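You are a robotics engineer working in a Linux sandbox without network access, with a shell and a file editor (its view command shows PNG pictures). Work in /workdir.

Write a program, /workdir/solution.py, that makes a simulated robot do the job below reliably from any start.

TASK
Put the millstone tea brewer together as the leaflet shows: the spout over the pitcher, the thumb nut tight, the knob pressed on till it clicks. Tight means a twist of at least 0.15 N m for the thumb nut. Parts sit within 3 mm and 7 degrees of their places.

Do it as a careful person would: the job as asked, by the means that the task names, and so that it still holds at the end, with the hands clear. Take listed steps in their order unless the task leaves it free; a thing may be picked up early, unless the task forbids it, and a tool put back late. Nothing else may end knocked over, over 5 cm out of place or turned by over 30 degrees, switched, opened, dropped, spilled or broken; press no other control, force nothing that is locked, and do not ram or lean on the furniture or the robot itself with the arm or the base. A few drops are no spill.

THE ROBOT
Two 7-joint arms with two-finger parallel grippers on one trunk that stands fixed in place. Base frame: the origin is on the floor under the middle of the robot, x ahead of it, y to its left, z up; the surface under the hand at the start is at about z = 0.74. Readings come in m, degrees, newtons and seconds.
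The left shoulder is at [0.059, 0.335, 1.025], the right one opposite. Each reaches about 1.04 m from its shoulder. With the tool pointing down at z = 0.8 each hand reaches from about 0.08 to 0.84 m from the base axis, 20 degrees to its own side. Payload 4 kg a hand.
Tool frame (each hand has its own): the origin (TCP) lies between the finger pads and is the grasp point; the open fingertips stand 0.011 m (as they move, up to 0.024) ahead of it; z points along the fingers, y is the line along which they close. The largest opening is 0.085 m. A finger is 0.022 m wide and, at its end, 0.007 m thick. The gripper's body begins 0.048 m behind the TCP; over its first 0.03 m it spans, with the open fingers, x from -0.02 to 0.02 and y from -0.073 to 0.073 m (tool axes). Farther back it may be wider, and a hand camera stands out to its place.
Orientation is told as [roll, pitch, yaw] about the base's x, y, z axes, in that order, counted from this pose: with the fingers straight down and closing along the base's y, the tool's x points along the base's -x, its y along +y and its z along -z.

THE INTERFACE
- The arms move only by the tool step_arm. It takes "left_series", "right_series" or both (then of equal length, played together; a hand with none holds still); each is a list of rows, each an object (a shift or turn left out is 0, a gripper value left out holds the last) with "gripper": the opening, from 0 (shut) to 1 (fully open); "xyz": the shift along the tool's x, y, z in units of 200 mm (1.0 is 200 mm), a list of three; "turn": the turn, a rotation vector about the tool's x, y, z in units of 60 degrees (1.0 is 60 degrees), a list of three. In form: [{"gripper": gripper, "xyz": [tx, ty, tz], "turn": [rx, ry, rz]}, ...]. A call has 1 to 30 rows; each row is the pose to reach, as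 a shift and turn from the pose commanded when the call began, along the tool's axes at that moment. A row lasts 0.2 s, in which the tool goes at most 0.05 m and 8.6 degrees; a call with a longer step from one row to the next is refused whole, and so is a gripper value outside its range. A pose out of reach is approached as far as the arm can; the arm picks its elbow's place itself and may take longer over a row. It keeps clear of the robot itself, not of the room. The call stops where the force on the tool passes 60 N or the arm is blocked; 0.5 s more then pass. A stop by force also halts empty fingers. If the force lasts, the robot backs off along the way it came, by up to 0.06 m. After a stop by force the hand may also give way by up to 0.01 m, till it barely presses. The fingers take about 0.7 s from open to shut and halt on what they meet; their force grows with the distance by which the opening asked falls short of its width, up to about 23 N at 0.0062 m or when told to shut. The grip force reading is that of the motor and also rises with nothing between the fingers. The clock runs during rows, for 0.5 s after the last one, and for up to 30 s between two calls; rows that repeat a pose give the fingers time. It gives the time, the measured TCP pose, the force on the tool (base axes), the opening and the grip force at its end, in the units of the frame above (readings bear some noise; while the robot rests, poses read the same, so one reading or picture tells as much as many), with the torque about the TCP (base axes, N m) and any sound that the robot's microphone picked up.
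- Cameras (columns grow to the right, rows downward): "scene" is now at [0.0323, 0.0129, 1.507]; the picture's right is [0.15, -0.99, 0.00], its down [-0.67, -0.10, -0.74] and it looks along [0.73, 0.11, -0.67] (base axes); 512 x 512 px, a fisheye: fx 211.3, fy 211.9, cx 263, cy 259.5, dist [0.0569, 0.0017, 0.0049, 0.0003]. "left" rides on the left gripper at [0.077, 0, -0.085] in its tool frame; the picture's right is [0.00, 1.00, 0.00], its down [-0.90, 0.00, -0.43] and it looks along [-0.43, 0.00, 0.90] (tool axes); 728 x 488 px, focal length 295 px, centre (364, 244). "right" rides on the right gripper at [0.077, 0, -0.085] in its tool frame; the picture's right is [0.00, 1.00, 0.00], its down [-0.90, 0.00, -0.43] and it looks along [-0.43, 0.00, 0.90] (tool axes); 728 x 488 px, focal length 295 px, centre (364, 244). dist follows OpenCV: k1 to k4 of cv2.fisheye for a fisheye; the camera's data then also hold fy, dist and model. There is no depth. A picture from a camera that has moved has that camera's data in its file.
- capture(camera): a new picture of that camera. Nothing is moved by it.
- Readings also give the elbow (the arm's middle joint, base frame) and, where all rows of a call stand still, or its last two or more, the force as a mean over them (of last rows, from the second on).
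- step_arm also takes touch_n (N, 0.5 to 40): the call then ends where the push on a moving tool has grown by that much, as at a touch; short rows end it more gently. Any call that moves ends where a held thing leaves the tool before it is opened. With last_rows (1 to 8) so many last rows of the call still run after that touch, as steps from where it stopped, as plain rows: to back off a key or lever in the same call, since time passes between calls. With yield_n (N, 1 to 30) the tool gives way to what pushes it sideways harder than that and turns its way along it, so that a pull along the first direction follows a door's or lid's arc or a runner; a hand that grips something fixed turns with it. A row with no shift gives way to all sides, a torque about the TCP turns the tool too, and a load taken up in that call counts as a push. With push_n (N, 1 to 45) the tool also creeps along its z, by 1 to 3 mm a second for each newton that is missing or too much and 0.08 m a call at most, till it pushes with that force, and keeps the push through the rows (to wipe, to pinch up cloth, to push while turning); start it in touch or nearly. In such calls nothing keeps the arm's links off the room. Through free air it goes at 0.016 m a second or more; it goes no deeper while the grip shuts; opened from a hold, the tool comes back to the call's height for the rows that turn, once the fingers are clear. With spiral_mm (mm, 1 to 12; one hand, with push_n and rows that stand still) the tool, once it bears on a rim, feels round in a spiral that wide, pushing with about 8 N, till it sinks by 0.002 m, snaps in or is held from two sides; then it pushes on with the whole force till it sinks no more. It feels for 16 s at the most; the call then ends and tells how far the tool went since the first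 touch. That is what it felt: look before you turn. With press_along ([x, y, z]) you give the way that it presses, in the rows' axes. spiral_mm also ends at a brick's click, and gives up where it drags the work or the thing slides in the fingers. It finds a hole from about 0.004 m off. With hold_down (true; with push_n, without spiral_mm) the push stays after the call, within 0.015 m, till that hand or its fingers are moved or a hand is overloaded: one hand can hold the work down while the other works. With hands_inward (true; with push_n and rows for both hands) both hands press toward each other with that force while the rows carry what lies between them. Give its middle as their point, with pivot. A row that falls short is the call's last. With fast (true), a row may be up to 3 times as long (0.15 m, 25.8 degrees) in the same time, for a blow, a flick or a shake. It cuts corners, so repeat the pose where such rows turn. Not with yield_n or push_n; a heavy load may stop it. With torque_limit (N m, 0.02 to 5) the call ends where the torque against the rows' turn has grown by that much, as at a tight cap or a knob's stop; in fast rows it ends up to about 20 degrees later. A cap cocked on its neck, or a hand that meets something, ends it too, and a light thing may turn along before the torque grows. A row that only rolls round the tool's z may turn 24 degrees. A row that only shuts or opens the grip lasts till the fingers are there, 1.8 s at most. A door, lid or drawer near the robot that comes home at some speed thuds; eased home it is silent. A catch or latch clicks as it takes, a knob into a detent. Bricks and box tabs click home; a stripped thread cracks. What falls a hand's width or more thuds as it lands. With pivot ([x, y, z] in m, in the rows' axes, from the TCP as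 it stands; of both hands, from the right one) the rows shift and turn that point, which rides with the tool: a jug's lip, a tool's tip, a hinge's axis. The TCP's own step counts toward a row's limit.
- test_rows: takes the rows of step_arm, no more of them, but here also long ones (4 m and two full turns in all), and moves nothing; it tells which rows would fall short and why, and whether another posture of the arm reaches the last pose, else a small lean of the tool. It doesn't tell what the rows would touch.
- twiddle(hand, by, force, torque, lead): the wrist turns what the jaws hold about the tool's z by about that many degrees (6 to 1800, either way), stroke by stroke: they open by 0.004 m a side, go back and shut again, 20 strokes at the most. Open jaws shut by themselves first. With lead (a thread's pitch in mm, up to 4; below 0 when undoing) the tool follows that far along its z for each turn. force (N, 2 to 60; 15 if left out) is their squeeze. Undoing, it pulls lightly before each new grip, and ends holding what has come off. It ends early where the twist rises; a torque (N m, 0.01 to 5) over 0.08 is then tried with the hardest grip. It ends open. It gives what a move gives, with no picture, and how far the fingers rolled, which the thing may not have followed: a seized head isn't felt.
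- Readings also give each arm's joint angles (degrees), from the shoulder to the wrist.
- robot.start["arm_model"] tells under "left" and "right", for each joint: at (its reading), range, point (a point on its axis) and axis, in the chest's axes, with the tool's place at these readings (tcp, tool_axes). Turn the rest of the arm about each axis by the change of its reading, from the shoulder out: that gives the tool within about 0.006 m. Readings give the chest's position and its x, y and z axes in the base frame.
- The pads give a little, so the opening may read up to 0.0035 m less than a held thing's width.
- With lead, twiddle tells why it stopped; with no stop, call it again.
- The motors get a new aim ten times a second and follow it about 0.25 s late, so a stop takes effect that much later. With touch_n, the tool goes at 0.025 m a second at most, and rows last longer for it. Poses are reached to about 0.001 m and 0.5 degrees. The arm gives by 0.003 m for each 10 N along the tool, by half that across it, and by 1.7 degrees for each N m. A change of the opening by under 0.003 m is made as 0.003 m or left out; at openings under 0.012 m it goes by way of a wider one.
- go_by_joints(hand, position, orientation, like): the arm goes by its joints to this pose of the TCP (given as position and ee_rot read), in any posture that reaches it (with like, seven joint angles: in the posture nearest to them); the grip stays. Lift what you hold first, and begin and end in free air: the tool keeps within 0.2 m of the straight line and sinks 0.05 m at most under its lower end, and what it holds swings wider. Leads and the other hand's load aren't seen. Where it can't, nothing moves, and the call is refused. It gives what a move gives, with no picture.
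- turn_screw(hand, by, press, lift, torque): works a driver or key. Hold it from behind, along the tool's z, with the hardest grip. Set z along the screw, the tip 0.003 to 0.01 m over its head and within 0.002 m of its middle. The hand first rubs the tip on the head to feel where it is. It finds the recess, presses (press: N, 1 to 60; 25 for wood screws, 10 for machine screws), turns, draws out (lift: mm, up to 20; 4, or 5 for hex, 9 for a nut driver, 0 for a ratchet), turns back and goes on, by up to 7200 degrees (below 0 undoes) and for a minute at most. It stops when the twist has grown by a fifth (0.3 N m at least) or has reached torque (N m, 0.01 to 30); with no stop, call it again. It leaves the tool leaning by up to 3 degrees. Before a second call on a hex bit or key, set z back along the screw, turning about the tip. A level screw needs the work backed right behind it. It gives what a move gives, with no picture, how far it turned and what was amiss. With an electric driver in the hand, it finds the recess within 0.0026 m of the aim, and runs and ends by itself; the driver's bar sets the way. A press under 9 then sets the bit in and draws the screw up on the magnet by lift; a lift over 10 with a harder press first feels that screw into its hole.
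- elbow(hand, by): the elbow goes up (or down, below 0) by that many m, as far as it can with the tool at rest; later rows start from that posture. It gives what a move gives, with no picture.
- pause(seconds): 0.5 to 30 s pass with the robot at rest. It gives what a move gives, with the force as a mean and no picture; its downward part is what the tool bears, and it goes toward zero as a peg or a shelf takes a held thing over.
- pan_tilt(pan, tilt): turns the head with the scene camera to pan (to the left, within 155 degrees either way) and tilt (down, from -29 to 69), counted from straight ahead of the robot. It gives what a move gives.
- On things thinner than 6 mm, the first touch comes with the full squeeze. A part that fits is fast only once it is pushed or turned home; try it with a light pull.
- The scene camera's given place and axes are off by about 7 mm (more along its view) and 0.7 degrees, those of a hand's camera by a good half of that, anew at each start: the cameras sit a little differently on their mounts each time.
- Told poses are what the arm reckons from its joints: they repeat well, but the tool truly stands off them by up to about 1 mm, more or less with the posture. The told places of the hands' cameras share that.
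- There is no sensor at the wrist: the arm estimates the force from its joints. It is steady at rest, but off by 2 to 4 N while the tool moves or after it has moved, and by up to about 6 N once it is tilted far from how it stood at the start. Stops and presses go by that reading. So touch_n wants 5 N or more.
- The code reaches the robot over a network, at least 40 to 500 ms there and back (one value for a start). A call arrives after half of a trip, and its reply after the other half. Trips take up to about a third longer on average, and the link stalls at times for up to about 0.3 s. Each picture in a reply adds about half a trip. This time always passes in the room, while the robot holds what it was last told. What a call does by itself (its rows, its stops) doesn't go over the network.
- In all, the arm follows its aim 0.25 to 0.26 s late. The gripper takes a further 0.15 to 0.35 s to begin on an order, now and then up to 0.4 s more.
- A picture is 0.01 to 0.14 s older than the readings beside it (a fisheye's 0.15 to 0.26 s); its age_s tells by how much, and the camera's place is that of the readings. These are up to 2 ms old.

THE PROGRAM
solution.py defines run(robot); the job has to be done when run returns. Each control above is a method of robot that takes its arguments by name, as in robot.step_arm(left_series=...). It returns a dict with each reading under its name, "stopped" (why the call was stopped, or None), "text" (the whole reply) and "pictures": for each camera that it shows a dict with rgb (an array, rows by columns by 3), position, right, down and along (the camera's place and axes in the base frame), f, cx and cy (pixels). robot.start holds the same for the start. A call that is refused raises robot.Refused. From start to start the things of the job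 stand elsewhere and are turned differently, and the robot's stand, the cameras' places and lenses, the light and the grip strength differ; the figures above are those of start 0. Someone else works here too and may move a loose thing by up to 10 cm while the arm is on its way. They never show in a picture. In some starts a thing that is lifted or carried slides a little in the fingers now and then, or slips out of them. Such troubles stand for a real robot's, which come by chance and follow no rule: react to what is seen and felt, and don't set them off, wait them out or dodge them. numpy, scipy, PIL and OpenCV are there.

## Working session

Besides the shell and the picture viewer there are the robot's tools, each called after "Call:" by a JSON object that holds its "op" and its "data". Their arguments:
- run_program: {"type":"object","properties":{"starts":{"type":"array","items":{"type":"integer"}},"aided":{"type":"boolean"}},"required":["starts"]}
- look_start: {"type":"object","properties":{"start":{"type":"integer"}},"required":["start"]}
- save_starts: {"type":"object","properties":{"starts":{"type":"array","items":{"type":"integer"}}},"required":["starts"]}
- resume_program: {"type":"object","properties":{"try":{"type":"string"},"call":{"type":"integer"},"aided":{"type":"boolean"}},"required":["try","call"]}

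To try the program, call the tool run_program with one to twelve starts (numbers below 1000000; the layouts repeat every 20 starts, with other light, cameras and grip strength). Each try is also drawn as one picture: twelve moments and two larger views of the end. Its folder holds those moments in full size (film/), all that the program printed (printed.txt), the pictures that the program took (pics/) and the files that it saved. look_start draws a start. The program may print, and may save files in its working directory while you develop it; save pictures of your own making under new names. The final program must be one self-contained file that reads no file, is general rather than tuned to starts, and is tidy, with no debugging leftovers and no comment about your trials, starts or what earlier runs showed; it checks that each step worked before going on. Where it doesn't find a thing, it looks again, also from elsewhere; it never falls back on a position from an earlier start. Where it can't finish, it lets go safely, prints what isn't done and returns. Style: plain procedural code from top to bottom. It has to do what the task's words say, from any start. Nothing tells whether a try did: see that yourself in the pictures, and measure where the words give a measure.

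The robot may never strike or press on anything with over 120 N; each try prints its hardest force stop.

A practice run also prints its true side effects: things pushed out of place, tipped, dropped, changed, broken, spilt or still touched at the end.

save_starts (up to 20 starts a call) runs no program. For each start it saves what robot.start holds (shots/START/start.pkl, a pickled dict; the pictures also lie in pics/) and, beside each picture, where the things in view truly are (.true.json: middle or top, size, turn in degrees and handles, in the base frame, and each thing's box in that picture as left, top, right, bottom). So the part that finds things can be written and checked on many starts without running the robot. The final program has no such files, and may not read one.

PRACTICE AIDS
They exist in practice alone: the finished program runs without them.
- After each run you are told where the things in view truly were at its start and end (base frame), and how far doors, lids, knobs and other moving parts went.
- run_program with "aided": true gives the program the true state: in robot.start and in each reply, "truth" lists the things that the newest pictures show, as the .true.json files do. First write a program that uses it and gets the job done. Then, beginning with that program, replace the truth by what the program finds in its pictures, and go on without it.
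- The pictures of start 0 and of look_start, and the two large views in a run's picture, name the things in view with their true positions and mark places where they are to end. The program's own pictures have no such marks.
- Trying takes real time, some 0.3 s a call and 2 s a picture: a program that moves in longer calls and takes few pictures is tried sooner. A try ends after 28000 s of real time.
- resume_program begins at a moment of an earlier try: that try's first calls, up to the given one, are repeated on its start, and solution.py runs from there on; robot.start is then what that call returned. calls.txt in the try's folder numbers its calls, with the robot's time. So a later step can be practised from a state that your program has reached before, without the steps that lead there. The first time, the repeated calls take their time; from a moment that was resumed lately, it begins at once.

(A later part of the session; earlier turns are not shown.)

```bash
cd /workdir; cat src/70_place.py; cat dev/h.py; ls runs/041_start203 runs/041_start203/pics | head -40
```

```text
# ---------------------------------------------------------------- placing parts

def bring(hand, where, step, **options):
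    """Moves what the hand holds straight to that pose."""
    return move(hand, where @ inverse(WORLD["load"][hand]["grip"]), step, **options)


def draw_back(hand, name):
    """Opens the fingers a little and lifts them clear of the part."""
    set_opening(hand, max(width_of(hand), span_of(name, inverse(WORLD["things"][name]) @ tool_of(hand)) + 10))
    move(hand, backed(tool_of(hand), depth_of_grasp(tool_of(hand), name) + 22), 10)


def let_go(hand, where):
    name = WORLD["load"].pop(hand)["name"]
    WORLD["things"][name] = where
    draw_back(hand, name)


def free_place(hand):
    """A pose on the table for the held part, near by, with room round it now and later; upright if that can be."""
    load, here = WORLD["load"][hand], held_pose(hand)
    name, grasp = load["name"], inverse(load["grip"])
    cloud = np.vstack([obstacles(WORLD["things"]), obstacles_at_turn_of(name)])
    low = cloud[cloud[:, 2] < TABLE + 200]

    def appeal(spot):
        room = (np.linalg.norm(low[:, :2] - spot[:2], axis=1) - (low[:, 2] - TABLE) / 8).min() - SHAPES[name]["radius"]
        spare = min(spare_reach(h, upright(*spot[:2], TABLE + z, 0)) for h in HANDS for z in (30, 130))
        return min(room, 45) + 3 * min(room, 9) + min(spare, 20) / 4 - np.linalg.norm(spot[:2] - here[:2, 3]) / 25

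    def worth(place):
        tool = place @ grasp
        swing = abs(winding(hand, tool) - winding_now(hand))
        score = merit(hand, raised(tool, 3), width_of(hand) + 10, cloud) - swing / 30 - tilt_of(place)
        if score > -np.inf and tilt_of(place) > 6:
            score += 5 * min(clearance(place, [SHAPES[name]["bounds"]], low), 0) + ease_of_righting(name, place, cloud)
        return score

    spots = sorted(((appeal(spot), *spot[:2]) for spot in WORLD["spots"]), reverse=True)
    options = [(rating, pose(x, y, yaw=yaw) @ rest) for rest in footings(name, grasp)[:2]
               for rating, x, y in spots[:30] + spots[30:120:4] for yaw in range(0, 360, 30)]
    scores = [rating / 2 + worth(place) for rating, place in options]
    if max(scores, default=-np.inf) == -np.inf:
        raise Trouble(f"there is no room to set the {name} down")
    return options[np.argmax(scores)][1]


def put_down(hand):
    """Sets the held part on a free spot of the table."""
    load, place = WORLD["load"][hand], free_place(hand)
    travel(hand, raised(place, 20) @ inverse(load["grip"]))
    check_grip(hand, look(hand))
    bring(hand, raised(place, 8), 8)
    bring(hand, raised(place, -1), 2, touch_n=6)
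    let_go(hand, place)
    if tilt_of(place) > 6:
        lose(load["name"], fallen=True)


def to_axis(where):
    """The level shift that brings a pose onto the pillar's axis, as measured on the parts that share it."""
    return np.mean([offset(where, WORLD["things"][name])[:2] for name in ("pillar", "bed", "washer", "nut")], axis=0)


def aim(hand, name, turn):
    """Carries the part over its seat, measures both and lines it up just above. Returns the seat."""
    fit, load = FITS[name], WORLD["load"][hand]
    hover = raised(seat_of(name) @ turn @ inverse(load["grip"]), fit["depth"] + 25)
    views = view_from_above(hand, hover) + view_from_hover(hand, hover)
    check_grip(hand, views[-1])
    if not relocate(views, fit["on"]):
        WORLD["base moved"] = True
        raise Trouble(f"the {fit['on']} is not where it was")
    seat = seat_of(name) @ turn
    if name in ("basket", "lid"):
        seat = pose(*np.clip(to_axis(seat), -0.5, 0.5)) @ seat
    for gap in (10, 6, 3):
        bring(hand, raised(seat, fit["depth"] + gap), 8)
    return seat


def insert(hand, name, turn):
    """Lowers the part into its seat, feeling for it if it rests on the rim, and lets it go."""
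    for _ in range(3):
        rest = raised(aim(hand, name, turn), FITS[name].get("proud", 0))
        bring(hand, raised(rest, FITS[name].get("short", -1)), 3, touch_n=6)
        dbg('down', offset(rest, held_pose(hand)))
        if offset(rest, held_pose(hand))[2] > 1.5:
            follow(hand, [tool_of(hand)] * 3, push_n=7, spiral_mm=2.5)
            dbg('spiral', offset(rest, held_pose(hand)))
        check_grip(hand, look(hand))
        miss = offset(rest, held_pose(hand))
        if miss[2] < 2.0:
            if name in ("pitcher", "bowl") and abs(miss[5]) > 1.5:
                bring(hand, rest, 2)
            return let_go(hand, rest @ inverse(turn))
        move(hand, raised(tool_of(hand), FITS[name]["depth"] + 10), 5)
    raise Trouble(f"the {name} does not go into its seat")


def screw_down(hand, grasp):
    """Runs the nut down the stud and tightens it to well over the twist asked for, twice."""
    if not WORLD["screwed"] and offset(seat_of("nut"), WORLD["things"]["nut"])[2] < 2.5:
        WORLD["things"]["nut"] = turned_over("nut", WORLD["things"]["nut"])
        raise Trouble("the nut slid down without catching the thread, so it is upside down")
    reach_for(hand, "nut", grasp)
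    WORLD["screwed"] = True
    home, stops = seat_of("nut") @ grasp, 0
    for torque in [0.3] * 6 + [0.22] * 3:
        stopped = call("twiddle", hand=hand, by=700, force=20, torque=torque, lead=1.0)["stopped"] or ""
        stops = stops + 1 if "twist" in stopped else 0
        dbg('twiddle', offset(home, tool_of(hand)), stopped)
        if stops == 2 or "nothing" in stopped:
            break
        move(hand, upright(*raised(home, 2)[:3, 3], yaw_of(tool_of(hand))))
    draw_back(hand, "nut")
    if stops < 2:
        raise Trouble("the nut does not come tight")


def press_home(hand, grasp):
    """Presses on the knob's top with the shut fingertips till it clicks."""
    where = WORLD["things"]["knob"]
    touching = upright(*apply(where, [0, 0, SHAPES["knob"]["height"] + reach_of_tips(0)]), yaw_of(where @ grasp))
    travel(hand, raised(touching, 20), 0)
    for force in (24, 32, 40):
        move(hand, raised(touching, 4), 8)
        move(hand, raised(touching, -4 - 0.35 * force), 1.2, touch_n=force)
        move(hand, raised(tool_of(hand), 30), 5)
        if WORLD["clicked"]:
            return
    raise Trouble("the knob did not click")


def inspect(hand, name, proud=0.0):
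    """Looks whether a part that was let go sits in its seat, and notes its pose."""
    things = WORLD["things"]
    views = [look(hand)] + view_from_above(hand, tool_of(hand))
    seat, miss = misfit(views, name)
    if not is_seated(miss, proud):
        views = look_round(hand, seat, 110)
        seat, miss = misfit(views, name)
    if miss is None:
        lose(name, fallen=True)
        raise Trouble(f"the {name} is not in its seat")
    if not is_seated(miss, proud):
        things[name] = nudged(seat, miss)
        raise Trouble(f"the {name} does not sit right")
    things[name] = nudged(seat, [*miss[:2], np.clip(miss[2], 0, proud), 0, 0, miss[5]])
    relocate(views, name)


def centre_lid(hand, grasp):
    """Shifts the lid by its knob onto the pillar's axis where the play of bowl, basket and lid has added up."""
    things = WORLD["things"]
    for _ in range(2):
        if np.linalg.norm(to_axis(things["knob"])) > 1.3:
            reach_for(hand, "knob", grasp)
            set_opening(hand, 0)
            move(hand, pose(*to_axis(things["knob"])) @ things["knob"] @ grasp, 1)
            draw_back(hand, "knob")
            inspect(hand, "knob")


# ---------------------------------------------------------------- the job

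def set_aside(name):
    """Moves a part to a free spot and rights it as far as one grasp allows. False if no hand can take it."""
    choice, tumbled = plan_moving(name), tilt_of(WORLD["things"][name]) > 6
    if choice:
        pick(choice[0], name, choice[1])
        put_down(choice[0])
        if tumbled and name in WORLD["things"]:
            lose(name, fallen=True)
    return bool(choice)


def is_on_stud(name):
    x, y, z = offset(seat_of(name), WORLD["things"][name])[:3]
    return np.hypot(x, y) < 3 and z < FITS[name]["proud"] + 3.5


def advance(name):
    """Brings a part to its seat, or at least to where that can be done from."""
    things, proud = WORLD["things"], FITS[name].get("proud", 0)
    find_what_moved(name)
    for other in loose_parts():
        if other != name and other in things and other not in WORLD["set aside"] and is_in_the_way(other):
            WORLD["set aside"].add(other)
            set_aside(other)
            find_what_moved(name)
    choice = plan_mounting(name) if tilt_of(things[name]) < 6 else None
    if choice is None:
        if not set_aside(name):
            lose(name, fallen=True)
            raise Trouble(f"no hand can take the {name} from where it is")
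        return
    hand, grasp, turn = choice
    if not (proud and is_on_stud(name)):
        pick(hand, name, grasp)
        insert(hand, name, turn)
        inspect(hand, name, proud)
    if name == "nut":
        screw_down(hand, grasp)
    if name == "knob":
        press_home(hand, grasp)
    if proud:
        inspect(hand, name)
    if name == "knob":
        centre_lid(hand, grasp)
    WORLD["done"].append(name)


def lower_and_open(hand):
    """Lowers whatever is between the fingers till it rests on something, opens them and lifts them clear."""
    tool, width, cloud = tool_of(hand), max(width_of(hand), 0), obstacles(WORLD["things"])
    load = WORLD["load"].get(hand)
    if load:
        note_fall(hand)
    if WORLD["shut"][hand] and width > 2:
        steps = (raised(tool, -z) for z in range(4, 400, 4))
        way = list(takewhile(lambda m: can_stand(hand, m, hand_boxes(width), cloud, 2), steps))
        follow(hand, [tool] + way, touch_n=6)
    if WORLD["shut"][hand]:
        set_opening(hand, width + 12)
    back_out(hand)
    move(hand, at_height(tool_of(hand), np.clip(tool[2, 3] + 30, TABLE + 130, HIGH)), 10)


def recover():
    """After a step that went wrong: sets down what the hand still holds, and lifts it clear."""
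    hand = WORLD["working"]
    if hand in WORLD["load"]:
        try:
            return put_down(hand)
        except Trouble as trouble:
            print(trouble)
    lower_and_open(hand)


def mount(name):
    """Keeps at a part till it is in its seat."""
    WORLD.update({"tried": [], "set aside": set(), "screwed": False, "clicked": False})
    for _ in range(9):
        try:
            advance(name)
        except Trouble as trouble:
            print(f"{trouble}; trying again")
            recover()
        if name in WORLD["done"]:
            return
    raise Stuck(f"the {name} could not be placed")


def shifted_parts():
    """Looks round the finished brewer and tells which of the parts in sight no longer sit right."""
    hand = WORLD["working"]
    views = look_round(hand, WORLD["things"]["bed"] @ pose(x=40), 170)
    return [name for name in ("cup", "pitcher", "bed", "bowl", "lid", "handle", "knob")
            if not is_seated(misfit(views, name)[1], leeway=1.5)]


def run(robot):
    begin(robot)
    try:
        raise_hands()
        take_stock()
        for name in PARTS:
            mark(name)
            mount(name)
        for name in shifted_parts():
            WORLD["done"].remove(name)
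            if name in ("cup", "handle"):
                lose(name, fallen=True)
                mount(name)
    except (Trouble, Stuck) as trouble:
        print(f"Stopped: {trouble}")
    try:
        if WORLD["working"] in WORLD["load"]:
            lower_and_open(WORLD["working"])
        make_room(None)
    except Trouble as trouble:
        print(trouble)
    undone = [name for name in PARTS if name not in WORLD["done"]]
    print("Not done: " + ", ".join(undone) if undone else "The brewer is put together.")
import glob,pickle,time,sys
for f in sorted(glob.glob('/workdir/src/*.py')): exec(compile(open(f).read(),f,'exec'))
np.set_printoptions(suppress=True,linewidth=200,precision=2)
for s in SHAPES.values(): prepare_shape(s)
WORLD['mount']={h:np.eye(4) for h in HANDS}
def truth_poses(T):
    out={}
    for t in T or []:
        n=t['name'].split()[-1]
        if t['name'] in('carton leaflet',) or 'size' not in t or n not in list(SHAPES)+['leaflet']: continue
        out[n]=pose(t['centre'][0]*1000,t['centre'][1]*1000,t['foot_top_z'][0]*1000,t['yaw'])@pose(x=-{'bed':12.4,'bowl':11.5}.get(n,0))
    return out
def shot_view(s):
    m=np.eye(4); m[:3,:3]=s['pose'][1]; m[:3,3]=s['pose'][0]*1000
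    return make_view(s['pic'],s['hand'],m,s['width']*1000)
def overlay(view,things,others={},k=3,size=None,pad=12):
    O=[(n,)+outline(view,n,w,{**others,**things}) for n,w in things.items()]
    px=np.vstack([project(view,apply(w,SHAPES[n]['hull'])) for n,w in things.items()])
    lo=np.clip(px.min(0)-pad,0,[700,460]).astype(int); hi=np.clip(px.max(0)+pad,lo+20,[728,488]).astype(int)
    if size: k=size/max(hi-lo)
    m=cv2.resize((255*(view['rgb'][lo[1]:hi[1],lo[0]:hi[0],::-1]/255)**.75).astype('u1'),None,fx=k,fy=k,interpolation=cv2.INTER_CUBIC)
    for n,P,N in O:
        if not len(P): continue
        p=project(view,P); a=agreement(view,p[None],N)[0]
        for q,g in zip(p,a): cv2.circle(m,tuple(np.round(((q-lo+.5)*k-.5)*8).astype(int).tolist()),6 if k>1.5 else 1,(0,255,0) if g>.4 else (0,0,255),-1,cv2.LINE_8,3)
    return m[::-1,::-1].copy()
def pack(ims,W=1500,name='z'):
    rows=[[]]
    for m in ims:
        if sum(q.shape[1] for q in rows[-1])+m.shape[1]>W: rows.append([])
        rows[-1].append(m)
    out=[]
    for r in rows:
        o=np.zeros((max(q.shape[0] for q in r),W,3),'u1'); x=0
        for q in r: o[:q.shape[0],x:x+q.shape[1]]=q; x+=q.shape[1]
        out.append(o)
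    cv2.imwrite(f'/workdir/pics/{name}.png',np.vstack(out))
def dbg(*a): print(*[np.r_[x[:3, 3], yaw_of(x), tilt_of(x)] if getattr(x, 'shape', 0) == (4, 4) else round(float(x), 2) if isinstance(x, (float, np.floating)) else x for x in a])
def rundir(k): return glob.glob(f'/workdir/runs/{int(k):03d}_*')[0]
def load(d):
    d=d if '/' in str(d) else rundir(d)
    L=pickle.load(open(d+'/log.pkl','rb'))
    F=sorted([f for f in glob.glob(d+'/pics/*.png')],key=lambda f:int(f.split('/')[-1].split('_')[0]))[-len(L['views']):]
    for v,f in zip(L['views'],F): v['file']=f
    WORLD.update(L['world']); return L
def getview(s): return make_view(dict(s['pic'],rgb=cv2.imread(s['file'])[:,:,::-1].copy()),s['hand'],s['tool'],s['width'],s['load'].get(s['hand']))
runs/041_start203:
calls.txt
film
film.png
pics
printed.txt
solution.py

runs/041_start203/pics:
000_left.json
000_left.png
000_right.json
000_right.png
000_scene.json
000_scene.png
006_right.json
006_right.png
013_left.json
013_left.png
018_left.json
018_left.png
023_left.json
023_left.png
027_left.json
027_left.png
032_left.json
032_left.png
037_left.json
037_left.png
041_left.json
041_left.png
046_left.json
046_left.png
051_left.json
051_left.png
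056_left.json
056_left.png
063_left.json
063_left.png
069_left.json
```

```bash
cd /workdir; cat src/20_vision.py; cat dev/hooks.py
```

```text
# ---------------------------------------------------------------- pictures

def edge_field(image):
    """Each pixel's gradient as a complex number, squared so that both sides of an edge count alike."""
    gx, gy = (cv2.Sobel(image, cv2.CV_32F, dx, 1 - dx, scale=0.125) for dx in (1, 0))
    return ((gx + 1j * gy) ** 2).sum(2)


def camera_of(view):
    return view["told"] @ WORLD["mount"][view["hand"]]


def project(view, points):
    local = apply(inverse(camera_of(view)), points)
    return view["centre"] + view["f"] * local[..., :2] / np.maximum(local[..., 2:], 1.0)


def make_view(picture, hand, tool, width, load=None):
    """A picture with its brightness and colour channels, its field of edge directions and its geometry."""
    rgb = np.asarray(picture["rgb"], np.float32)
    r, g, b = cv2.split(rgb)
    grey = cv2.GaussianBlur((r + 2 * g + b) / 4, (0, 0), 0.7)
    image = np.dstack([grey, cv2.GaussianBlur(np.dstack([r - g, (r + g) / 2 - b]) * 0.6, (0, 0), 1.0)])
    field = edge_field(image)
    power = np.abs(field)
    faint = np.maximum(2.5 * np.sqrt(np.median(power)), 0.8 + 0.012 * cv2.blur(grey, (7, 7)))
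    told = np.eye(4)
    told[:3] = np.c_[picture["right"], picture["down"], picture["along"], 1000 * np.asarray(picture["position"])]
    told[:3, :3] = Rotation.from_matrix(told[:3, :3]).as_matrix()
    view = dict(rgb=rgb, image=image, field=(field / (power + faint ** 2)).astype(np.complex64), faint=faint,
                told=told, hand=hand, tool=tool, width=width, f=picture["f"], free=np.ones_like(grey),
                centre=np.array([picture["cx"], picture["cy"]]) - 0.5,
                held={load["name"]: tool @ load["grip"]} if load else {})
    for box in finger_boxes(width) + PALM_BOXES:
        pixels = project(view, apply(tool, corners(np.add(box, [-3, 3, -3, 3, 0, 3]))))
        cv2.fillConvexPoly(view["free"], cv2.convexHull(np.clip(pixels, -9999, 9999).astype(np.int32)), 0)
    low, high = np.percentile(grey[view["free"] > 0], [70, 92])
    view["white"] = rgb[(grey >= low) & (grey <= high)].mean(0)
    return view


def in_frame(view, pixels, margin=3):
    return np.all((pixels >= margin) & (pixels <= np.array(view["field"].shape[::-1]) - 1 - margin), axis=-1)


def sample(image, pixels):
    """The image's values at a two-dimensional array of pixel positions."""
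    if np.iscomplexobj(image):
        return sample(image[..., None].view(np.float32), pixels).view(np.complex64)[..., 0]
    return cv2.remap(image, np.clip(pixels, -9, 9999).astype(np.float32), None, cv2.INTER_LINEAR)


def crossing(starts, end, box):
    """From where to where, as shares of the way, the lines from the starts to the end run through a box."""
    way = end - starts
    way[np.abs(way) < 1e-9] = 1e-9
    a, b = (np.array(box[0::2]) - starts) / way, (np.array(box[1::2]) - starts) / way
    return np.maximum(np.minimum(a, b).max(-1), 0), np.minimum(np.maximum(a, b).min(-1), 1)


def behind_hand(view, points):
    to_tool = inverse(view["tool"])
    starts, eye = apply(to_tool, points), apply(to_tool, camera_of(view)[:3, 3])
    hidden = np.zeros(len(points), bool)
    for box in finger_boxes(view["width"]) + PALM_BOXES:
        enter, leave = crossing(starts, eye, np.add(box, [-1, 1, -1, 1, -1, 1]))
        hidden |= enter < leave
    return hidden


def behind_thing(view, points, name, where):
    shape, to_thing = SHAPES[name], inverse(where)
    starts, eye = apply(to_thing, points), apply(to_thing, camera_of(view)[:3, 3])
    enter, leave = crossing(starts, eye, shape["bounds"])
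    hidden = enter < leave
    if hidden.any():
        shares = np.linspace(enter[hidden], leave[hidden], 40)[..., None]
        hidden[hidden] = in_solid(shape, starts[hidden] + shares * (eye - starts[hidden])).any(0)
    return hidden


def silhouette(shape, eye):
    """The points at which a turned surface faces away from the eye, and its normals there."""
    r, z, nr, nz = shape["flank"].T
    cosine = (nr * r - nz * (eye[2] - z)) / (nr * np.hypot(eye[0], eye[1]) + 1e-9)
    r, z, nr, nz = np.tile(shape["flank"][np.abs(cosine) < 1].T, 2)
    half = np.arccos(cosine[np.abs(cosine) < 1])
    a = np.arctan2(eye[1], eye[0]) + np.r_[half, -half]
    points, tangents, before, after = shape["bends"]
    turning = ((eye - points) * before).sum(1) * ((eye - points) * after).sum(1) < 0
    normals = unit(np.cross(tangents, eye - points))
    normals *= np.sign((normals * before).sum(1))[:, None]
    return (np.vstack([np.c_[r * np.cos(a), r * np.sin(a), z], points[turning]]),
            np.vstack([np.c_[nr * np.cos(a), nr * np.sin(a), nz], normals[turning]]))


def outline(view, name, where, others):
    """The points of a thing's edges and silhouette that the view shows, and their normals in the picture.

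    With None for the others, only the thing itself hides any of them.
    """
    shape, camera = SHAPES[name], camera_of(view)
    eye = apply(inverse(where), camera[:3, 3])
    points, outward = shape["points"], shape["outward"]
    normals = np.cross(shape["tangents"], eye - points)
    if "flank" in shape:
        rim, facing = silhouette(shape, eye)
        points, normals, outward = np.vstack([points, rim]), np.vstack([normals, facing]), np.vstack([outward, facing])
    normals = normals * np.sign((normals * outward).sum(1) + 1e-9)[:, None]
    points, lifted = apply(where, points), apply(where, points + 0.45 * outward)
    seen = ~behind_thing(view, lifted, name, where)
    if others is not None:
        seen[seen] = in_frame(view, project(view, points[seen])) & ~behind_hand(view, points[seen])
        for other, place in {**others, **view["held"]}.items():
            if other != name:
                seen[seen] = ~behind_thing(view, points[seen] + [0, 0, 1], other, place)
    return points[seen], unit((normals[seen] @ where[:3, :3].T @ camera[:3, :3])[:, :2])


# ---------------------------------------------------------------- fitting shapes to pictures

def agreement(view, pixels, normals):
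    """How well the picture's edges run along an outline, from -1 to 1 for each point."""
    return (sample(view["field"], pixels) * (normals[..., 0] - 1j * normals[..., 1]) ** 2).real


def support(views, name, where, others):
    """The mean agreement along a thing's outline; 0 if too little of it is in view."""
    found = [np.zeros(10)]
    for view in views:
        points, normals = outline(view, name, where, others)
        if len(points):
            found.append(agreement(view, project(view, points)[None], normals)[0])
    return np.concatenate(found).mean()


def grid(a, b, reach, step):
    """Shifts along the directions a and b, within a circle."""
    u = np.arange(-int(reach / step), int(reach / step) + 1) * step
    return np.array([i * np.asarray(a) + j * np.asarray(b) for i in u for j in u if np.hypot(i, j) <= reach], float)


def level_grid(reach, step):
    return grid([1, 0, 0], [0, 1, 0], reach, step)


def cube_grid(reach, step):
    u = np.arange(-reach, reach + 0.01, step)
    return np.stack(np.meshgrid(u, u, u), -1).reshape(-1, 3)


def turns_within(where, reach, step):
    """The pose turned about its own axis, by steps to both sides."""
    return [where @ pose(yaw=a) for a in sorted(np.arange(-reach, reach + 0.01, step), key=abs)]


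def search(views, name, guesses, shifts, others, doubt=0.4):
    """Of the guessed poses, each tried with all the shifts, the one that accounts for the most edges."""
    best, best_score = guesses[0], -np.inf
    for guess in guesses:
        score = np.zeros(len(shifts))
        for view in views:
            points, normals = outline(view, name, guess, others)
            if len(points):
                score += (agreement(view, project(view, points + shifts[:, None]), normals) - doubt).sum(1)
        score -= 0.01 * np.linalg.norm(shifts, axis=1)
        if score.max() > best_score:
            best, best_score = pose(*shifts[score.argmax()]) @ guess, score.max()
    return best


def edge_offsets(view, pixels, normals, reach):
    """How far along each normal the nearest clear edge lies (pixels), and how much it counts."""
    steps = np.arange(-reach - 1, reach + 1.01, 0.5)
    across = pixels[:, None] + steps[:, None] * normals[:, None]
    along = (normals[:, ::-1] * [1, -1])[:, None]
    values = sum(sample(view["image"], across + k * along) for k in (-1, 0, 1)) / 3
    slope = np.linalg.norm(values[:, 2:] - values[:, :-2], axis=2)
    before, here, after, steps = slope[:, :-2], slope[:, 1:-1], slope[:, 2:], steps[2:-2]
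    rating = np.sqrt(here) * ((here >= before) & (here > after)) * np.exp(-0.7 * (steps / reach) ** 2)
    best = np.arange(len(pixels)), rating.argmax(1)
    before, here, after = before[best], here[best], after[best]
    fine = np.clip(0.25 * (after - before) / np.maximum(2 * here - before - after, 1e-6), -0.25, 0.25)
    faint = sample(view["faint"], pixels[None])[0]
    return steps[best[1]] + fine, (rating[best] > 0) * here ** 2 / (here ** 2 + 4 * faint ** 2 + 1e-6)


def balanced(normals):
    """Weights by which all directions of an outline count about alike."""
    weights = 1 / (((normals @ normals[::4].T) ** 2 > 0.9).mean(1) + 0.05)
    return weights / weights.mean()


def exactness(views, name, where, others):
    """The share of a thing's outline that has a clear edge within about a pixel."""
    found = [np.zeros(20)]
    for view in views:
        points, normals = outline(view, name, where, others)
        if len(points):
            miss, weight = edge_offsets(view, project(view, points), normals, 4)
            found.append(weight * np.exp(-miss ** 2) * balanced(normals))
    return np.concatenate(found).mean()


def edge_equations(view, points, normals, reach):
    """Weighted edge offsets, and how each changes as its point moves (per mm, base axes)."""
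    pixels = project(view, points)
    miss, weight = edge_offsets(view, pixels, normals, reach)
    weight = np.sqrt(weight) / (1 + (miss / (0.5 * reach)) ** 2)
    rates = np.stack([((project(view, points + 0.1 * e) - pixels) * normals).sum(1) / 0.1 for e in np.eye(3)], 1)
    return miss * weight, rates * weight[:, None]


def with_turns(rates, arms):
    return np.c_[rates, np.radians(np.cross(arms, rates))]


def refine(views, name, guess, slack, others, prior=None, axes=np.eye(3), reaches=(3, 2, 1.5)):
    """Fits a pose to the edges. slack is how far it may well differ from the prior along and about the axes."""
    where, prior = guess, guess if prior is None else prior
    stiffness = np.kron(np.eye(2), axes.T) * (2.0 / np.array(slack, float))[:, None]
    for reach in reaches:
        outlines = [(view, *outline(view, name, where, others)) for view in views]
        first = inverse(where)
        for _ in range(3):
            rows, misses = [stiffness], [stiffness @ offset(where, prior)]
            for view, points, normals in outlines:
                if len(points):
                    moved = apply(where @ first, points)
                    miss, rates = edge_equations(view, moved, normals, reach)
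                    rows.append(with_turns(rates, moved - where[:3, 3]))
                    misses.append(miss)
            where = nudged(where, np.linalg.lstsq(np.vstack(rows), np.concatenate(misses), rcond=None)[0])
    return where


def best_fit(views, name, guesses, slack, others, **options):
    fits = [refine(views, name, guess, slack, others, **options) for guess in guesses]
    return max(fits, key=lambda where: support(views, name, where, others))


def calibrate(hand, views, things):
    """Corrects how a hand's camera sits, so that the things stand at one place each in all its views."""
    names = list(things)
    size = 6 + 3 * len(names)
    stiffness = np.diag([0.5, 0.5, 0.5, 4, 4, 4] + [0.3] * (size - 6))
    for scope, reach in (22, 6), (12, 5), (6, 4), (0, 3), (0, 2), (0, 1.5), (0, 1.5):
        rows, misses = [stiffness], [stiffness[:, :6] @ offset(WORLD["mount"][hand], np.eye(4))]
        for view in views:
            for name in names if reach <= 2 else ["base"]:
                seen = things[name]
                if scope:
                    seen = search([view], name, turns_within(seen, 2, 1), level_grid(scope, 1.2), things)
                points, normals = outline(view, name, seen, things)
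                if len(points):
                    miss, rates = edge_equations(view, points, normals, reach)
                    row, axes, k = np.zeros((len(points), size)), view["told"][:3, :3], 6 + 3 * names.index(name)
                    row[:, :6] = -with_turns(rates @ axes, (points - camera_of(view)[:3, 3]) @ axes)
                    row[:, k:k + 3] = with_turns(rates, points - seen[:3, 3])[:, [0, 1, 5]]
                    rows.append(row)
                    misses.append(miss + row[:, k:k + 3] @ offset(things[name], seen)[[0, 1, 5]])
        step = np.linalg.lstsq(np.vstack(rows), np.concatenate(misses), rcond=None)[0]
        WORLD["mount"][hand] = nudged(WORLD["mount"][hand], step[:6])
        for name, (x, y, turn) in zip(names, step[6:].reshape(-1, 3)):
            things[name] = nudged(things[name], [x, y, 0, 0, 0, turn])


# ======== development hooks
import pickle as _pk, time as _time, traceback as _tb
np.set_printoptions(suppress=True, linewidth=200, precision=1)
_LOG = dict(views=[], calls=[], marks=[])
_TRUTH = {}
def _truth(r):
    for t in r.get('truth') or []:
        n = t['name'].split()[-1]
        if n in SHAPES and 'size' in t: _TRUTH[n] = t
_call = call
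def call(control, **a):
    r = _call(control, **a); _truth(r); _LOG['n'] = _LOG.get('n', 0) + 1
    if control == 'test_rows':
        if 'short' in r['text']: print('   #%d' % _LOG['n'], 'TEST', r['text'][:150])
        return r
    extra = [l for l in r['text'].split('\n') if not l.startswith(('left_', 'right_', 'chest', 'head', 'clock', 'left joints', 'right joints'))]
    _LOG['calls'].append((_LOG['n'], control, {k: v for k, v in a.items() if 'series' not in k}, {k: v for k, v in r.items() if k not in ('pictures',)}))
    if extra:
        h = WORLD['working'] or 'left'
        print('   #%d' % _LOG['n'], control, {k: v for k, v in a.items() if 'series' not in k}, r[h + '_position'], r[h + '_wrist_force'], r[h + '_wrist_torque'], r[h + '_grip_width'], ' | '.join(extra).replace("; the commanded pose now lies on the row's line, as far along as the tool got", '').replace('the force on the tool changed by as much as was asked', 'touch'))
    return r
def look(hand):
    call("pause", seconds=0.5)
    r = WORLD["robot"].capture(camera=hand); _truth(r); _LOG['n'] += 1
    pic = r["pictures"][hand]
    _LOG['views'].append(dict(n=_LOG['n'], pic={k: v for k, v in pic.items() if k != 'rgb'}, hand=hand, tool=tool_of(hand), width=width_of(hand), truth=r.get('truth'),
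        tag='<'.join(f.name for f in _tb.extract_stack()[-2:-5:-1]), things=dict(WORLD['things']), load={h: dict(l) for h, l in WORLD['load'].items()}, mount=dict(WORLD['mount']), done=list(WORLD['done'])))
    return make_view(pic, hand, tool_of(hand), width_of(hand), WORLD["load"].get(hand))
def dbg(*a):
    print('#%d v%d' % (_LOG.get('n', 0), len(_LOG['views']) - 1), *[np.r_[x[:3, 3], yaw_of(x), tilt_of(x)] if getattr(x, 'shape', 0) == (4, 4) else round(float(x), 2) if isinstance(x, (float, np.floating)) else x for x in a])
def tr(*names):
    return ' '.join('T:%s %s y%.0f t%.0f' % (n, np.round(1000*np.r_[t['centre'][:2], t['foot_top_z'][0]]).astype(int), t['yaw'], t['tilt']) for n in names for t in [_TRUTH.get(n)] if t)
def te(n, w):
    t = _TRUTH.get(n)
    if not t: return ''
    b = SHAPES[n]['bounds']
    return 'TE %s t%.0f y%.0f' % (1000 * np.array(t['centre']) - apply(w, (b[0::2] + b[1::2]) / 2 * [n != 'pitcher', 1, 1]), t['tilt'], wrap(t['yaw'] - yaw_of(w), SHAPES[n]['period'] or 1e-3))
def mark(tag):
    _LOG['marks'].append((tag, _LOG.get('n', 0), _pk.dumps({k: v for k, v in WORLD.items() if k not in ('robot', 'last')}))); dbg('MARK', tag, WORLD['last']['clock'])
def _judge():
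    T = {n: pose(1000 * t['centre'][0], 1000 * t['centre'][1], 1000 * t['foot_top_z'][0], t['yaw']) @ pose(x=-{'bed': 12.4, 'bowl': 11.5}.get(n, 0)) for n, t in _TRUTH.items()}
    if 'base' not in T: return ''
    N, bad = {'base': T['base']}, []
    for n in PARTS:
        N[n] = seat_of(n, N); e = offset(N[n], T[n])[:3]; y = wrap(yaw_of(T[n]) - yaw_of(N[n]), SHAPES[n]['period'] or 1e-3)
        if np.linalg.norm(e) > 2.3 or abs(y) > 4.5 or _TRUTH[n]['tilt'] > 3: bad.append('%s %s y%.0f t%.0f' % (n, e, y, _TRUTH[n]['tilt']))
    return 'JUDGE ' + ('; '.join(bad[:4]) or 'ok')
_run = run
def run(robot):
    _truth(robot.start); t = _time.time()
    try: _run(robot)
    except Exception as e: print(_tb.format_exc()); _print('EXC', repr(e))
    finally:
        _LOG['world'] = {k: v for k, v in WORLD.items() if k not in ('robot', 'last')}
        _pk.dump(_LOG, open('log.pkl', 'wb')); _OUT.close(); _print('real', round(_time.time() - t), 'cpu', round(_time.process_time()), 'done', len(WORLD['done']), _last[0], _judge())
_OUT = open('dbg.txt', 'w'); _print = print
import re as _re
_last = ['']
def print(*a): _last[0] = a[0][:60] if isinstance(a[0], str) else ''; _print(_re.sub(' +', ' ', ' '.join(map(str, a))).replace('[ ', '['), file=_OUT, flush=True)
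```

```bash
cd /workdir; ls runs/041_start203/pics/*.png | sed 's/.*\///' | sort -n | tr '\n' ' '; echo; cat runs/041_start203/pics/013_left.json; echo; head -20 runs/041_start203/calls.txt; cat dev/sheet.py; cat src/60_handle.py
```

```text
000_left.png 000_right.png 000_scene.png 006_right.png 013_left.png 018_left.png 023_left.png 027_left.png 032_left.png 037_left.png 041_left.png 046_left.png 051_left.png 056_left.png 063_left.png 069_left.png 073_left.png 080_left.png 085_left.png 090_left.png 094_left.png 099_left.png 105_left.png 109_left.png 114_left.png 119_left.png 124_left.png 128_left.png 135_left.png 141_left.png 145_left.png 152_left.png 156_left.png 160_left.png 165_left.png 169_left.png 177_left.png 183_left.png 187_left.png 194_left.png 198_left.png 202_left.png 207_left.png 211_left.png 217_left.png 223_left.png 227_left.png 234_left.png 238_left.png 242_left.png 247_left.png 251_left.png 257_left.png 263_left.png 267_left.png 274_left.png 278_left.png 282_left.png 286_left.png 290_left.png 297_left.png 302_left.png 306_left.png 313_left.png 317_left.png 321_left.png 325_left.png 330_left.png 350_left.png 354_left.png 359_left.png 363_left.png 370_left.png 375_left.png 379_left.png 386_left.png 390_left.png 394_left.png 398_left.png 402_left.png 408_left.png 413_left.png 418_left.png 424_left.png 428_left.png 432_left.png 436_left.png 440_left.png 446_left.png 457_left.png 461_left.png 465_left.png 469_left.png 474_left.png 478_left.png 482_left.png 486_left.png 492_left.png 496_left.png 502_left.png 508_left.png 517_left.png 521_left.png 525_left.png 529_left.png 533_left.png 537_left.png 541_left.png 545_left.png 550_left.png 554_left.png 560_left.png 569_left.png 573_left.png 577_left.png 582_left.png 586_left.png 590_left.png 596_left.png 601_left.png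 605_left.png 611_left.png 615_left.png 619_left.png 623_left.png 628_left.png 632_left.png 636_left.png 641_left.png 645_left.png 651_left.png 656_left.png 660_left.png 666_left.png 670_left.png 674_left.png 678_left.png 683_left.png 687_left.png 691_left.png 696_left.png 700_left.png 706_left.png 711_left.png 720_left.png 724_left.png 728_left.png 732_left.png 736_left.png 740_left.png 744_left.png 748_left.png 755_right.png 759_right.png 763_right.png 767_right.png 771_right.png 775_right.png 780_right.png 784_right.png 790_right.png 797_right.png 805_right.png 809_right.png 813_right.png 817_right.png 821_right.png 825_right.png 829_right.png 833_right.png 838_right.png 842_right.png 848_right.png 853_right.png 861_right.png 865_right.png 869_right.png 873_right.png 877_right.png 881_right.png 885_right.png 889_right.png 897_left.png 901_left.png 907_left.png 912_left.png 916_left.png 922_left.png 926_left.png 930_left.png 934_left.png 938_left.png 942_left.png 946_left.png 
{"position": [0.3736, 0.1948, 1.1738], "right": [-0.0653, 0.9979, 0.0007], "down": [0.8996, 0.0586, 0.4328], "along": [0.4318, 0.0288, -0.9015], "f": 295.0, "cx": 364.0, "cy": 244.0, "age_s": 0.037}
1 1.2 s step_arm
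2 2.0 s step_arm
3 2.1 s test_rows
4 3.4 s step_arm
5 4.5 s pause
6 4.5 s capture
7 4.8 s test_rows
8 8.8 s step_arm
9 8.8 s test_rows
10 10.1 s step_arm
11 11.2 s pause
12 11.3 s capture
13 11.5 s test_rows
14 13.4 s step_arm
15 14.5 s pause
16 14.6 s capture
17 16.7 s test_rows
18 19.5 s step_arm
19 20.5 s pause
20 20.6 s capture
import sys,glob,cv2,numpy as np
d=sys.argv[1]; F={int(f.split('/')[-1].split('_')[0]):f for f in glob.glob(d+'/pics/*.png')}
F=[F[k] for k in sorted(F) if k>0]
ids=eval(sys.argv[2]); cols=int(sys.argv[3]) if len(sys.argv)>3 else 6; w=1500//cols
ims=[]
for i in ids:
    m=cv2.resize(cv2.imread(F[i]),(w,w*488//728),interpolation=cv2.INTER_AREA); cv2.putText(m,str(i),(3,16),0,.55,(0,0,255),2); ims.append(m)
while len(ims)%cols: ims.append(0*ims[0])
cv2.imwrite('pics/z.png',np.vstack([np.hstack(ims[k:k+cols]) for k in range(0,len(ims),cols)]))


# ---------------------------------------------------------------- choosing grasps

PLAY, LEAST_PLAY, LIFT = 18.0, 6.0, 16.0

# Where on the pads a part may be held: how far to the side of their middle, and how far behind their tips.
HOLDS = [(0, 10), (0, 4), (3, 3), (-3, 3), (7.5, 4), (-7.5, 4), (8.5, 1.5), (-8.5, 1.5)]


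def obstacles_at_turn_of(name):
    """What the hand will have to keep off once all earlier parts are in place."""
    things = dict(WORLD["things"])
    for earlier in PARTS[:PARTS.index(name)]:
        things[earlier] = seat_of(earlier, things)
    return obstacles(things, name)


def is_endwise(grasp):
    return abs(grasp[2, 1]) > 0.7


def span_of(name, grasp):
    """How wide the part is between the pads in this grasp."""
    return SHAPES[name]["height"] if is_endwise(grasp) else FITS[name]["width"]


def heading_of(where):
    """The way in which a part's axis leans."""
    return np.degrees(np.arctan2(where[1, 2], where[0, 2]))


def straight_grasps(name):
    """Tool poses, in the part's frame, by which it is taken along its axis."""
    fit = FITS[name]
    z, wall = fit["tips"] + reach_of_tips(fit["width"]), fit.get("wall", 0)
    options = [pose(yaw=yaw) @ upright(0, y, z, 0) for yaw in range(0, 360, 10) for y in {-wall, wall}]
    return [g for g in options if abs(g[0, 1]) <= np.cos(np.radians(fit.get("shun", 0))) + 1e-6 or g[0, 3] < -1]


def leaning_grasps(name, where):
    """Tool poses, in the part's frame, that lean any way with the fingers closing across its axis; and their risks."""
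    fit, heading, lying, options = FITS[name], heading_of(where), 6 < tilt_of(where) < 174, []
    for (x, bite), z, yaw, lean, spin in product(HOLDS, fit["girths"], range(0, 360, 180 if lying else 20),
                                                 range(-66, 67, 11), (0, 12, -12, 25, -25) if lying else [0]):
        pads = pose(*apply(where, [0, 0, z]), heading + yaw, lean) @ DOWN
        tool = pads @ pose(x, 0, bite - reach_of_tips(fit["width"]))
        risk = 11 + abs(x) + 24 / bite + abs(spin) / 2 + abs(z - fit["girths"][0]) / 4
        options.append((pose(yaw=spin) @ inverse(where) @ tool, risk))
    shut, ajar = hand_boxes(fit["width"]), hand_boxes(fit["width"] + 7)
    return [(grasp, risk) for grasp, risk in options
            if lowest(where @ grasp, shut) > TABLE and clearance(grasp, ajar, SHAPES[name]["cloud"]) > 1.5]


def endwise_grasps(name, where):
    """Tool poses, in the part's frame, that take a lying part by its two ends; and their risks."""
    height, levels = SHAPES[name]["height"], apply(where, SHAPES[name]["hull"])[:, 2]
    if abs(tilt_of(where) - 90) > 12 or height > FULL_OPENING - PLAY:
        return []
    z = max(levels.max() - 18, levels.min() + 1) + reach_of_tips(height)
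    tools = [upright(*middle_of(name, where)[:2, 3], z, heading_of(where) + yaw) for yaw in (90, -90)]
    return [(inverse(where) @ tool @ pose(x=x), 45 + abs(x)) for tool in tools for x in (0, 3.5, -3.5, 7, -7)]


def merit(hand, tool, width, cloud):
    """How well the hand can work at this pose; -inf where it can't."""
    boxes, wound = hand_boxes(width), abs(winding(hand, tool))
    spare = min(spare_reach(hand, tool), spare_reach(hand, backed(tool, 70)))
    if spare < 0 or wound > 160 or lowest(tool, boxes) < TABLE - 0.4:
        return -np.inf
    cloud = cloud[cloud[:, 2] > lowest(tool, boxes)]
    room = clearance(tool, boxes, cloud)
    if room < 1.5 or any(clearance(m, boxes, cloud) < 1 for m in (raised(tool, LIFT), backed(tool, 40))):
        return -np.inf
    return min(room, 20) + min(room, 8) + min(spare, 50) / 4 - max(0, wound - 120) / 4


def favour(hand, tool):
    """A bonus for the hand that is at work, and a penalty for a grasp like one that has been tried in vain."""
    tries = sum(other == hand and np.abs(offset(tool, tried)).max() < 25 for other, tried in WORLD["tried"])
    return 3 * (hand == WORLD["working"]) + 6 * (hand in WORLD["calibrated"]) - 12 * tries


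def plan_mounting(name):
    """The best hand and grasp for taking the part to its seat, and the turn at which it goes there; or None."""
    where, cloud, width = WORLD["things"][name], obstacles(WORLD["things"], name), FITS[name]["width"]
    best, best_score, known = None, -np.inf, {}
    for hand, grasp in product(HANDS, straight_grasps(name)):
        taking = favour(hand, where @ grasp) + merit(hand, where @ grasp, width + PLAY, cloud)
        for yaw in range(0, 360, SHAPES[name]["period"] or 10) if taking > -np.inf else ():
            tool = seat_of(name) @ pose(yaw=yaw) @ grasp
            key = hand, tuple(np.round(tool, 2).ravel())
            if key not in known:
                known[key] = merit(hand, tool, width + 10, cloud) - abs(winding(hand, tool)) / 100
            score = taking + known[key] - abs(winding(hand, tool) - winding(hand, where @ grasp)) / 40
            if score > best_score:
                best, best_score = (hand, grasp, pose(yaw=yaw)), score
    return best


def footings(name, grasp):
    """The ways in which a part held so can be let go on the table: upright, on its side, upside down."""
    places, squat = [], SHAPES[name]["height"] < 0.55 * FITS[name]["width"]
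    if is_endwise(grasp):
        ways = [(DOWN @ inverse(grasp), 7)]
    else:
        ways = [(nudged(pose(), np.r_[0, 0, 0, tilt * unit(grasp[:3, 1] * [1, 1, 0])]), drop)
                for tilt, drop in ((0, 7 if squat else 1.5), (85, 7), (-85, 7), (180, 1.5))]
    for attitude, drop in ways:
        foot = apply(attitude, SHAPES[name]["hull"])[:, 2].min()
        fingers = lowest(attitude @ grasp, hand_boxes(span_of(name, grasp)))
        if tilt_of(attitude @ grasp) > 105 and foot - fingers < drop:
            places.append(pose(*-middle_of(name, attitude)[:2, 3], TABLE - min(foot, fingers)) @ attitude)
    return places


def flatness(tool):
    """A penalty for fingers that lean by more than 45 degrees."""
    return 0.6 * max(0, 135 - tilt_of(tool))


def ease_of_righting(name, where, cloud):
    """How well a hand could take a part lying so, with the fingers leaning halfway over to its axis."""
    width, middle = FITS[name]["width"], pose(*middle_of(name, where)[:3, 3], heading_of(where))
    tools = [middle @ pose(pitch=40) @ upright(0, 0, reach_of_tips(width) - 4, yaw) for yaw in (0, 180)]
    return max(-30, *(merit(hand, tool, width + LEAST_PLAY, cloud) for hand, tool in product(HANDS, tools))) / 2


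def plan_moving(name):
    """The best hand and grasp for moving the part to a free spot and righting it; or None."""
    where, cloud = WORLD["things"][name], obstacles(WORLD["things"], name)
    options = [(grasp @ pose(x=x), tilt_of(where) / 4 + 2.5 * abs(x))
               for x in (0, 4, -4, 8, -8) for grasp in straight_grasps(name) if x == 0 or "wall" not in FITS[name]]
    best, best_score = None, -np.inf
    for hand, (grasp, risk) in product(HANDS, options + leaning_grasps(name, where) + endwise_grasps(name, where)):
        tool, opening = where @ grasp, span_of(name, grasp) + LEAST_PLAY
        score = favour(hand, tool) + merit(hand, tool, opening, cloud) - risk - flatness(tool)
        if score > best_score:
            score -= min((tilt_of(place) / 2 + flatness(place @ grasp) for place in footings(name, grasp)),
                         default=np.inf)
            if score > best_score:
                best, best_score = (hand, grasp), score
    return best


def is_in_the_way(name):
    """Whether a loose part lies on the base, or will be hard to get at once the earlier parts are in place."""
    where, cloud = WORLD["things"][name], obstacles_at_turn_of(name)
    x, y, _ = apply(inverse(WORLD["things"]["base"]) @ where, SHAPES[name]["hull"]).T
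    if np.any((np.abs(x) < 106) & (np.abs(y) < 46)):
        return True
    return tilt_of(where) > 6 or all(merit(hand, where @ grasp, FITS[name]["width"] + PLAY, cloud) < 20
                                     for hand, grasp in product(HANDS, straight_grasps(name)))


# ---------------------------------------------------------------- taking parts

def view_from_above(hand, hover, opening=None):
    """A view with the camera nearly over what lies under the hover pose, if the hand can stand there."""
    tools = (raised(hover @ pose(x=-back), lift) for back in (60, 40, 20, 0) for lift in range(0, 120, 15))
    return look_from(hand, tools, opening)


def view_from_hover(hand, hover, opening=None):
    """A view from the hover pose, or from as much higher as it takes to be clear."""
    views = look_from(hand, (raised(hover, lift) for lift in range(0, 100, 10)), opening)
    if not views:
        travel(hand, hover, opening)
    return views or [look(hand)]


def relocate(views, name):
    """Measures a thing anew near its last place. False if it isn't there."""
    things = WORLD["things"]
    was, period, lying = things[name], SHAPES[name]["period"], tilt_of(things[name]) > 6
    where = search(views, name, [was], level_grid(4, 0.8), things)
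    guesses = turns_within(where, 10 if period and not lying else 0, 2.5)
    slack = (5, 5, 0.2, 0.01, 0.01, 3 if period or lying else 0.01)
    where = with_lip_found(views, name, best_fit(views, name, guesses, slack, things, reaches=(2.5, 1.5)))
    dbg('relocate', name, where, support(views, name, where, things), offset(was, where)[[0,1,5]], te(name, where))
    if support(views, name, where, things) < 0.35 or is_gone(views[-1], name, where):
        return False
    things[name] = at_height(where, was[2, 3])
    return True


def fit_in_hand(view, name, grip, reaches=(3, 2, 1.5)):
    """The pose in the fingers that fits the picture best, near the given one."""
    tool = view["tool"]
    if "wall" in FITS[name]:
        guesses, slack = [tool @ pose(yaw=a) @ grip for a in (0, -2, 2, -4, 4)], (5, 5, 5, 5, 15, 10)
    elif "boxes" in SHAPES[name]:
        guesses, slack = turns_within(tool @ grip, 9, 3), (4, 4, 4, 5, 15, 5)
    else:
        guesses, slack = [tool @ grip], (3, 1, 3, 1, 15, 3 if SHAPES[name]["period"] else 0.01)
    return inverse(tool) @ best_fit([view], name, guesses, slack, {}, axes=tool[:3, :3], reaches=reaches)


def depth_of_grasp(tool, name):
    """How far the fingers reach below the top of the part."""
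    top = apply(WORLD["things"][name], SHAPES[name]["hull"])[:, 2].max()
    return top - lowest(tool, finger_boxes(FITS[name]["width"]))


def opening_for(name, grasp):
    """How wide the fingers can be open round the part without nearing its neighbours."""
    cloud, width = obstacles(WORLD["things"], name), span_of(name, grasp)
    tool, boxes = WORLD["things"][name] @ grasp, hand_boxes(width)
    return width + np.clip(1.2 * clearance(tool, boxes, cloud[cloud[:, 2] > lowest(tool, boxes)]), LEAST_PLAY, PLAY)


def reach_for(hand, name, grasp):
    """Looks at the part from close by and lowers the open fingers round it."""
    things = WORLD["things"]
    if hand not in WORLD["calibrated"]:
        tour(hand)
    tool = things[name] @ grasp
    depth, opening = depth_of_grasp(tool, name), opening_for(name, grasp)
    WORLD["tried"].append((hand, tool))
    hover = upright(*backed(tool, depth + 18)[:3, 3], yaw_of(tool))
    views = view_from_above(hand, at_height(hover, max(hover[2, 3], TABLE + 130)), opening)
    expect_no_change(views)
    views += view_from_hover(hand, backed(tool, depth + 18), opening)
    expect_no_change(views[-1:])
    if not relocate(views, name):
        lose(name)
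        raise Trouble(f"the {name} is not where it was")
    if np.linalg.norm(offset(tool, things[name] @ grasp)[3:]) > 20:
        raise Trouble(f"the {name} is not turned as it was")
    tool = things[name] @ grasp
    move(hand, backed(tool, depth + 8), 15)
    if move(hand, backed(tool, 4), 5, touch_n=8)["stopped"]:
        raise Trouble(f"the fingers met something beside the {name}")
    move(hand, tool, 2)
    if tool_of(hand)[2, 3] > tool[2, 3] + 0.5:
        move(hand, tool, 2)
    if np.abs(offset(tool_of(hand), tool)).max() > 3:
        raise Trouble(f"the {hand} hand does not get to the {name}")


def pick(hand, name, grasp):
    """Takes the part, notes how it sits in the fingers and lifts it a little."""
    things, fit = WORLD["things"], FITS[name]
    reach_for(hand, name, grasp)
    tool = things[name] @ grasp
    set_opening(hand, 0)
    if abs(width_of(hand) - span_of(name, grasp)) > 3.5:
        lose(name, fallen=True)
        raise Trouble(f"the fingers did not close on the {name}")
    view = look(hand)
    across = view["tool"][:3, 1]
    centred = pose(*across * offset(tool, view["tool"])[:3].dot(across)) @ things.pop(name)
    slack = (1, 1, 0.05, 0.05, 0.05, 2 if SHAPES[name]["period"] else 0.01)
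    grip = inverse(view["tool"]) @ refine([view], name, centred, slack, {}, reaches=(3, 2))
    seen = fit_in_hand(view, name, grip)
    WORLD["load"][hand] = dict(name=name, grip=seen if "wall" in fit else grip, seen=seen, width=width_of(hand),
                               exact=exactness([view], name, view["tool"] @ seen, {}))
    dbg('grip', name, width_of(hand), offset(inverse(grasp), grip), offset(grip, seen), WORLD["load"][hand]["exact"], tool)
    if move(hand, raised(tool_of(hand), LIFT), 8)["stopped"]:
        raise Trouble(f"the {name} did not come up with the hand")


def slid_grips(view, name, grip):
    """The likeliest poses to which the part may have slid or swung between the pads."""
    tool = view["tool"]
    pivot = tool @ pose(*apply(grip, [0, 0, FITS[name]["girths"][0]])) if FITS[name]["girths"] else tool
    swings = [*product((0, -5, 5, -10, 10), (0, -3, 3, -6, 6)), *product((-16, 16, -24, 24, -33, 33, -43, 43), [0])]
    shifts = np.array([x * tool[:3, 0] + z * tool[:3, 2] for x in range(-6, 7) for z in np.arange(-4, 18, 0.5)])
    swung = [pivot @ pose(pitch=pitch, roll=roll) @ inverse(pivot) @ tool @ grip for pitch, roll in swings]
    guesses = [search([view], name, [guess], shifts, {}, 0.2) for guess in swung]
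    guesses.sort(key=lambda guess: -support([view], name, guess, {}))
    return [fit_in_hand(view, name, inverse(tool) @ guess, (6, 4, 2, 1.5)) for guess in guesses[:10]]


def check_grip(hand, view):
    """Takes note if the part has slid in the fingers. One that has swung far has to be taken anew."""
    load, tool = WORLD["load"][hand], view["tool"]
    name, before = load["name"], load["seen"]

    def exact(grip):
        return exactness([view], name, tool @ grip, {})

    seen = fit_in_hand(view, name, before)
    if exact(seen) < 0.8 * load["exact"]:
        slid = max(slid_grips(view, name, before), key=exact)
        dbg('SLIDE?', offset(before, slid), exact(slid), exact(seen))
        if exact(slid) > exact(seen) + 0.11:
            seen = slid
    then, now = (project(view, apply(tool @ grip, SHAPES[name]["hull"])) for grip in (before, seen))
    dbg('check', name, width_of(hand), offset(before, seen), np.linalg.norm(now - then, axis=1).max(), exact(before), exact(seen), te(name, tool @ load['grip']))
    if "wall" in FITS[name] or np.linalg.norm(now - then, axis=1).max() > 2.0:
        load.update(grip=seen @ inverse(before) @ load["grip"], seen=seen)
    if np.linalg.norm(offset(before, seen)[3:]) > 14 or exact(seen) < 0.33 * load["exact"]:
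        raise Trouble(f"the {name} has swung in the fingers")
```

```bash
cd /workdir; python3 dev/sheet.py runs/041_start203 'range(99,119)' 5
```

```text
(no output)
```

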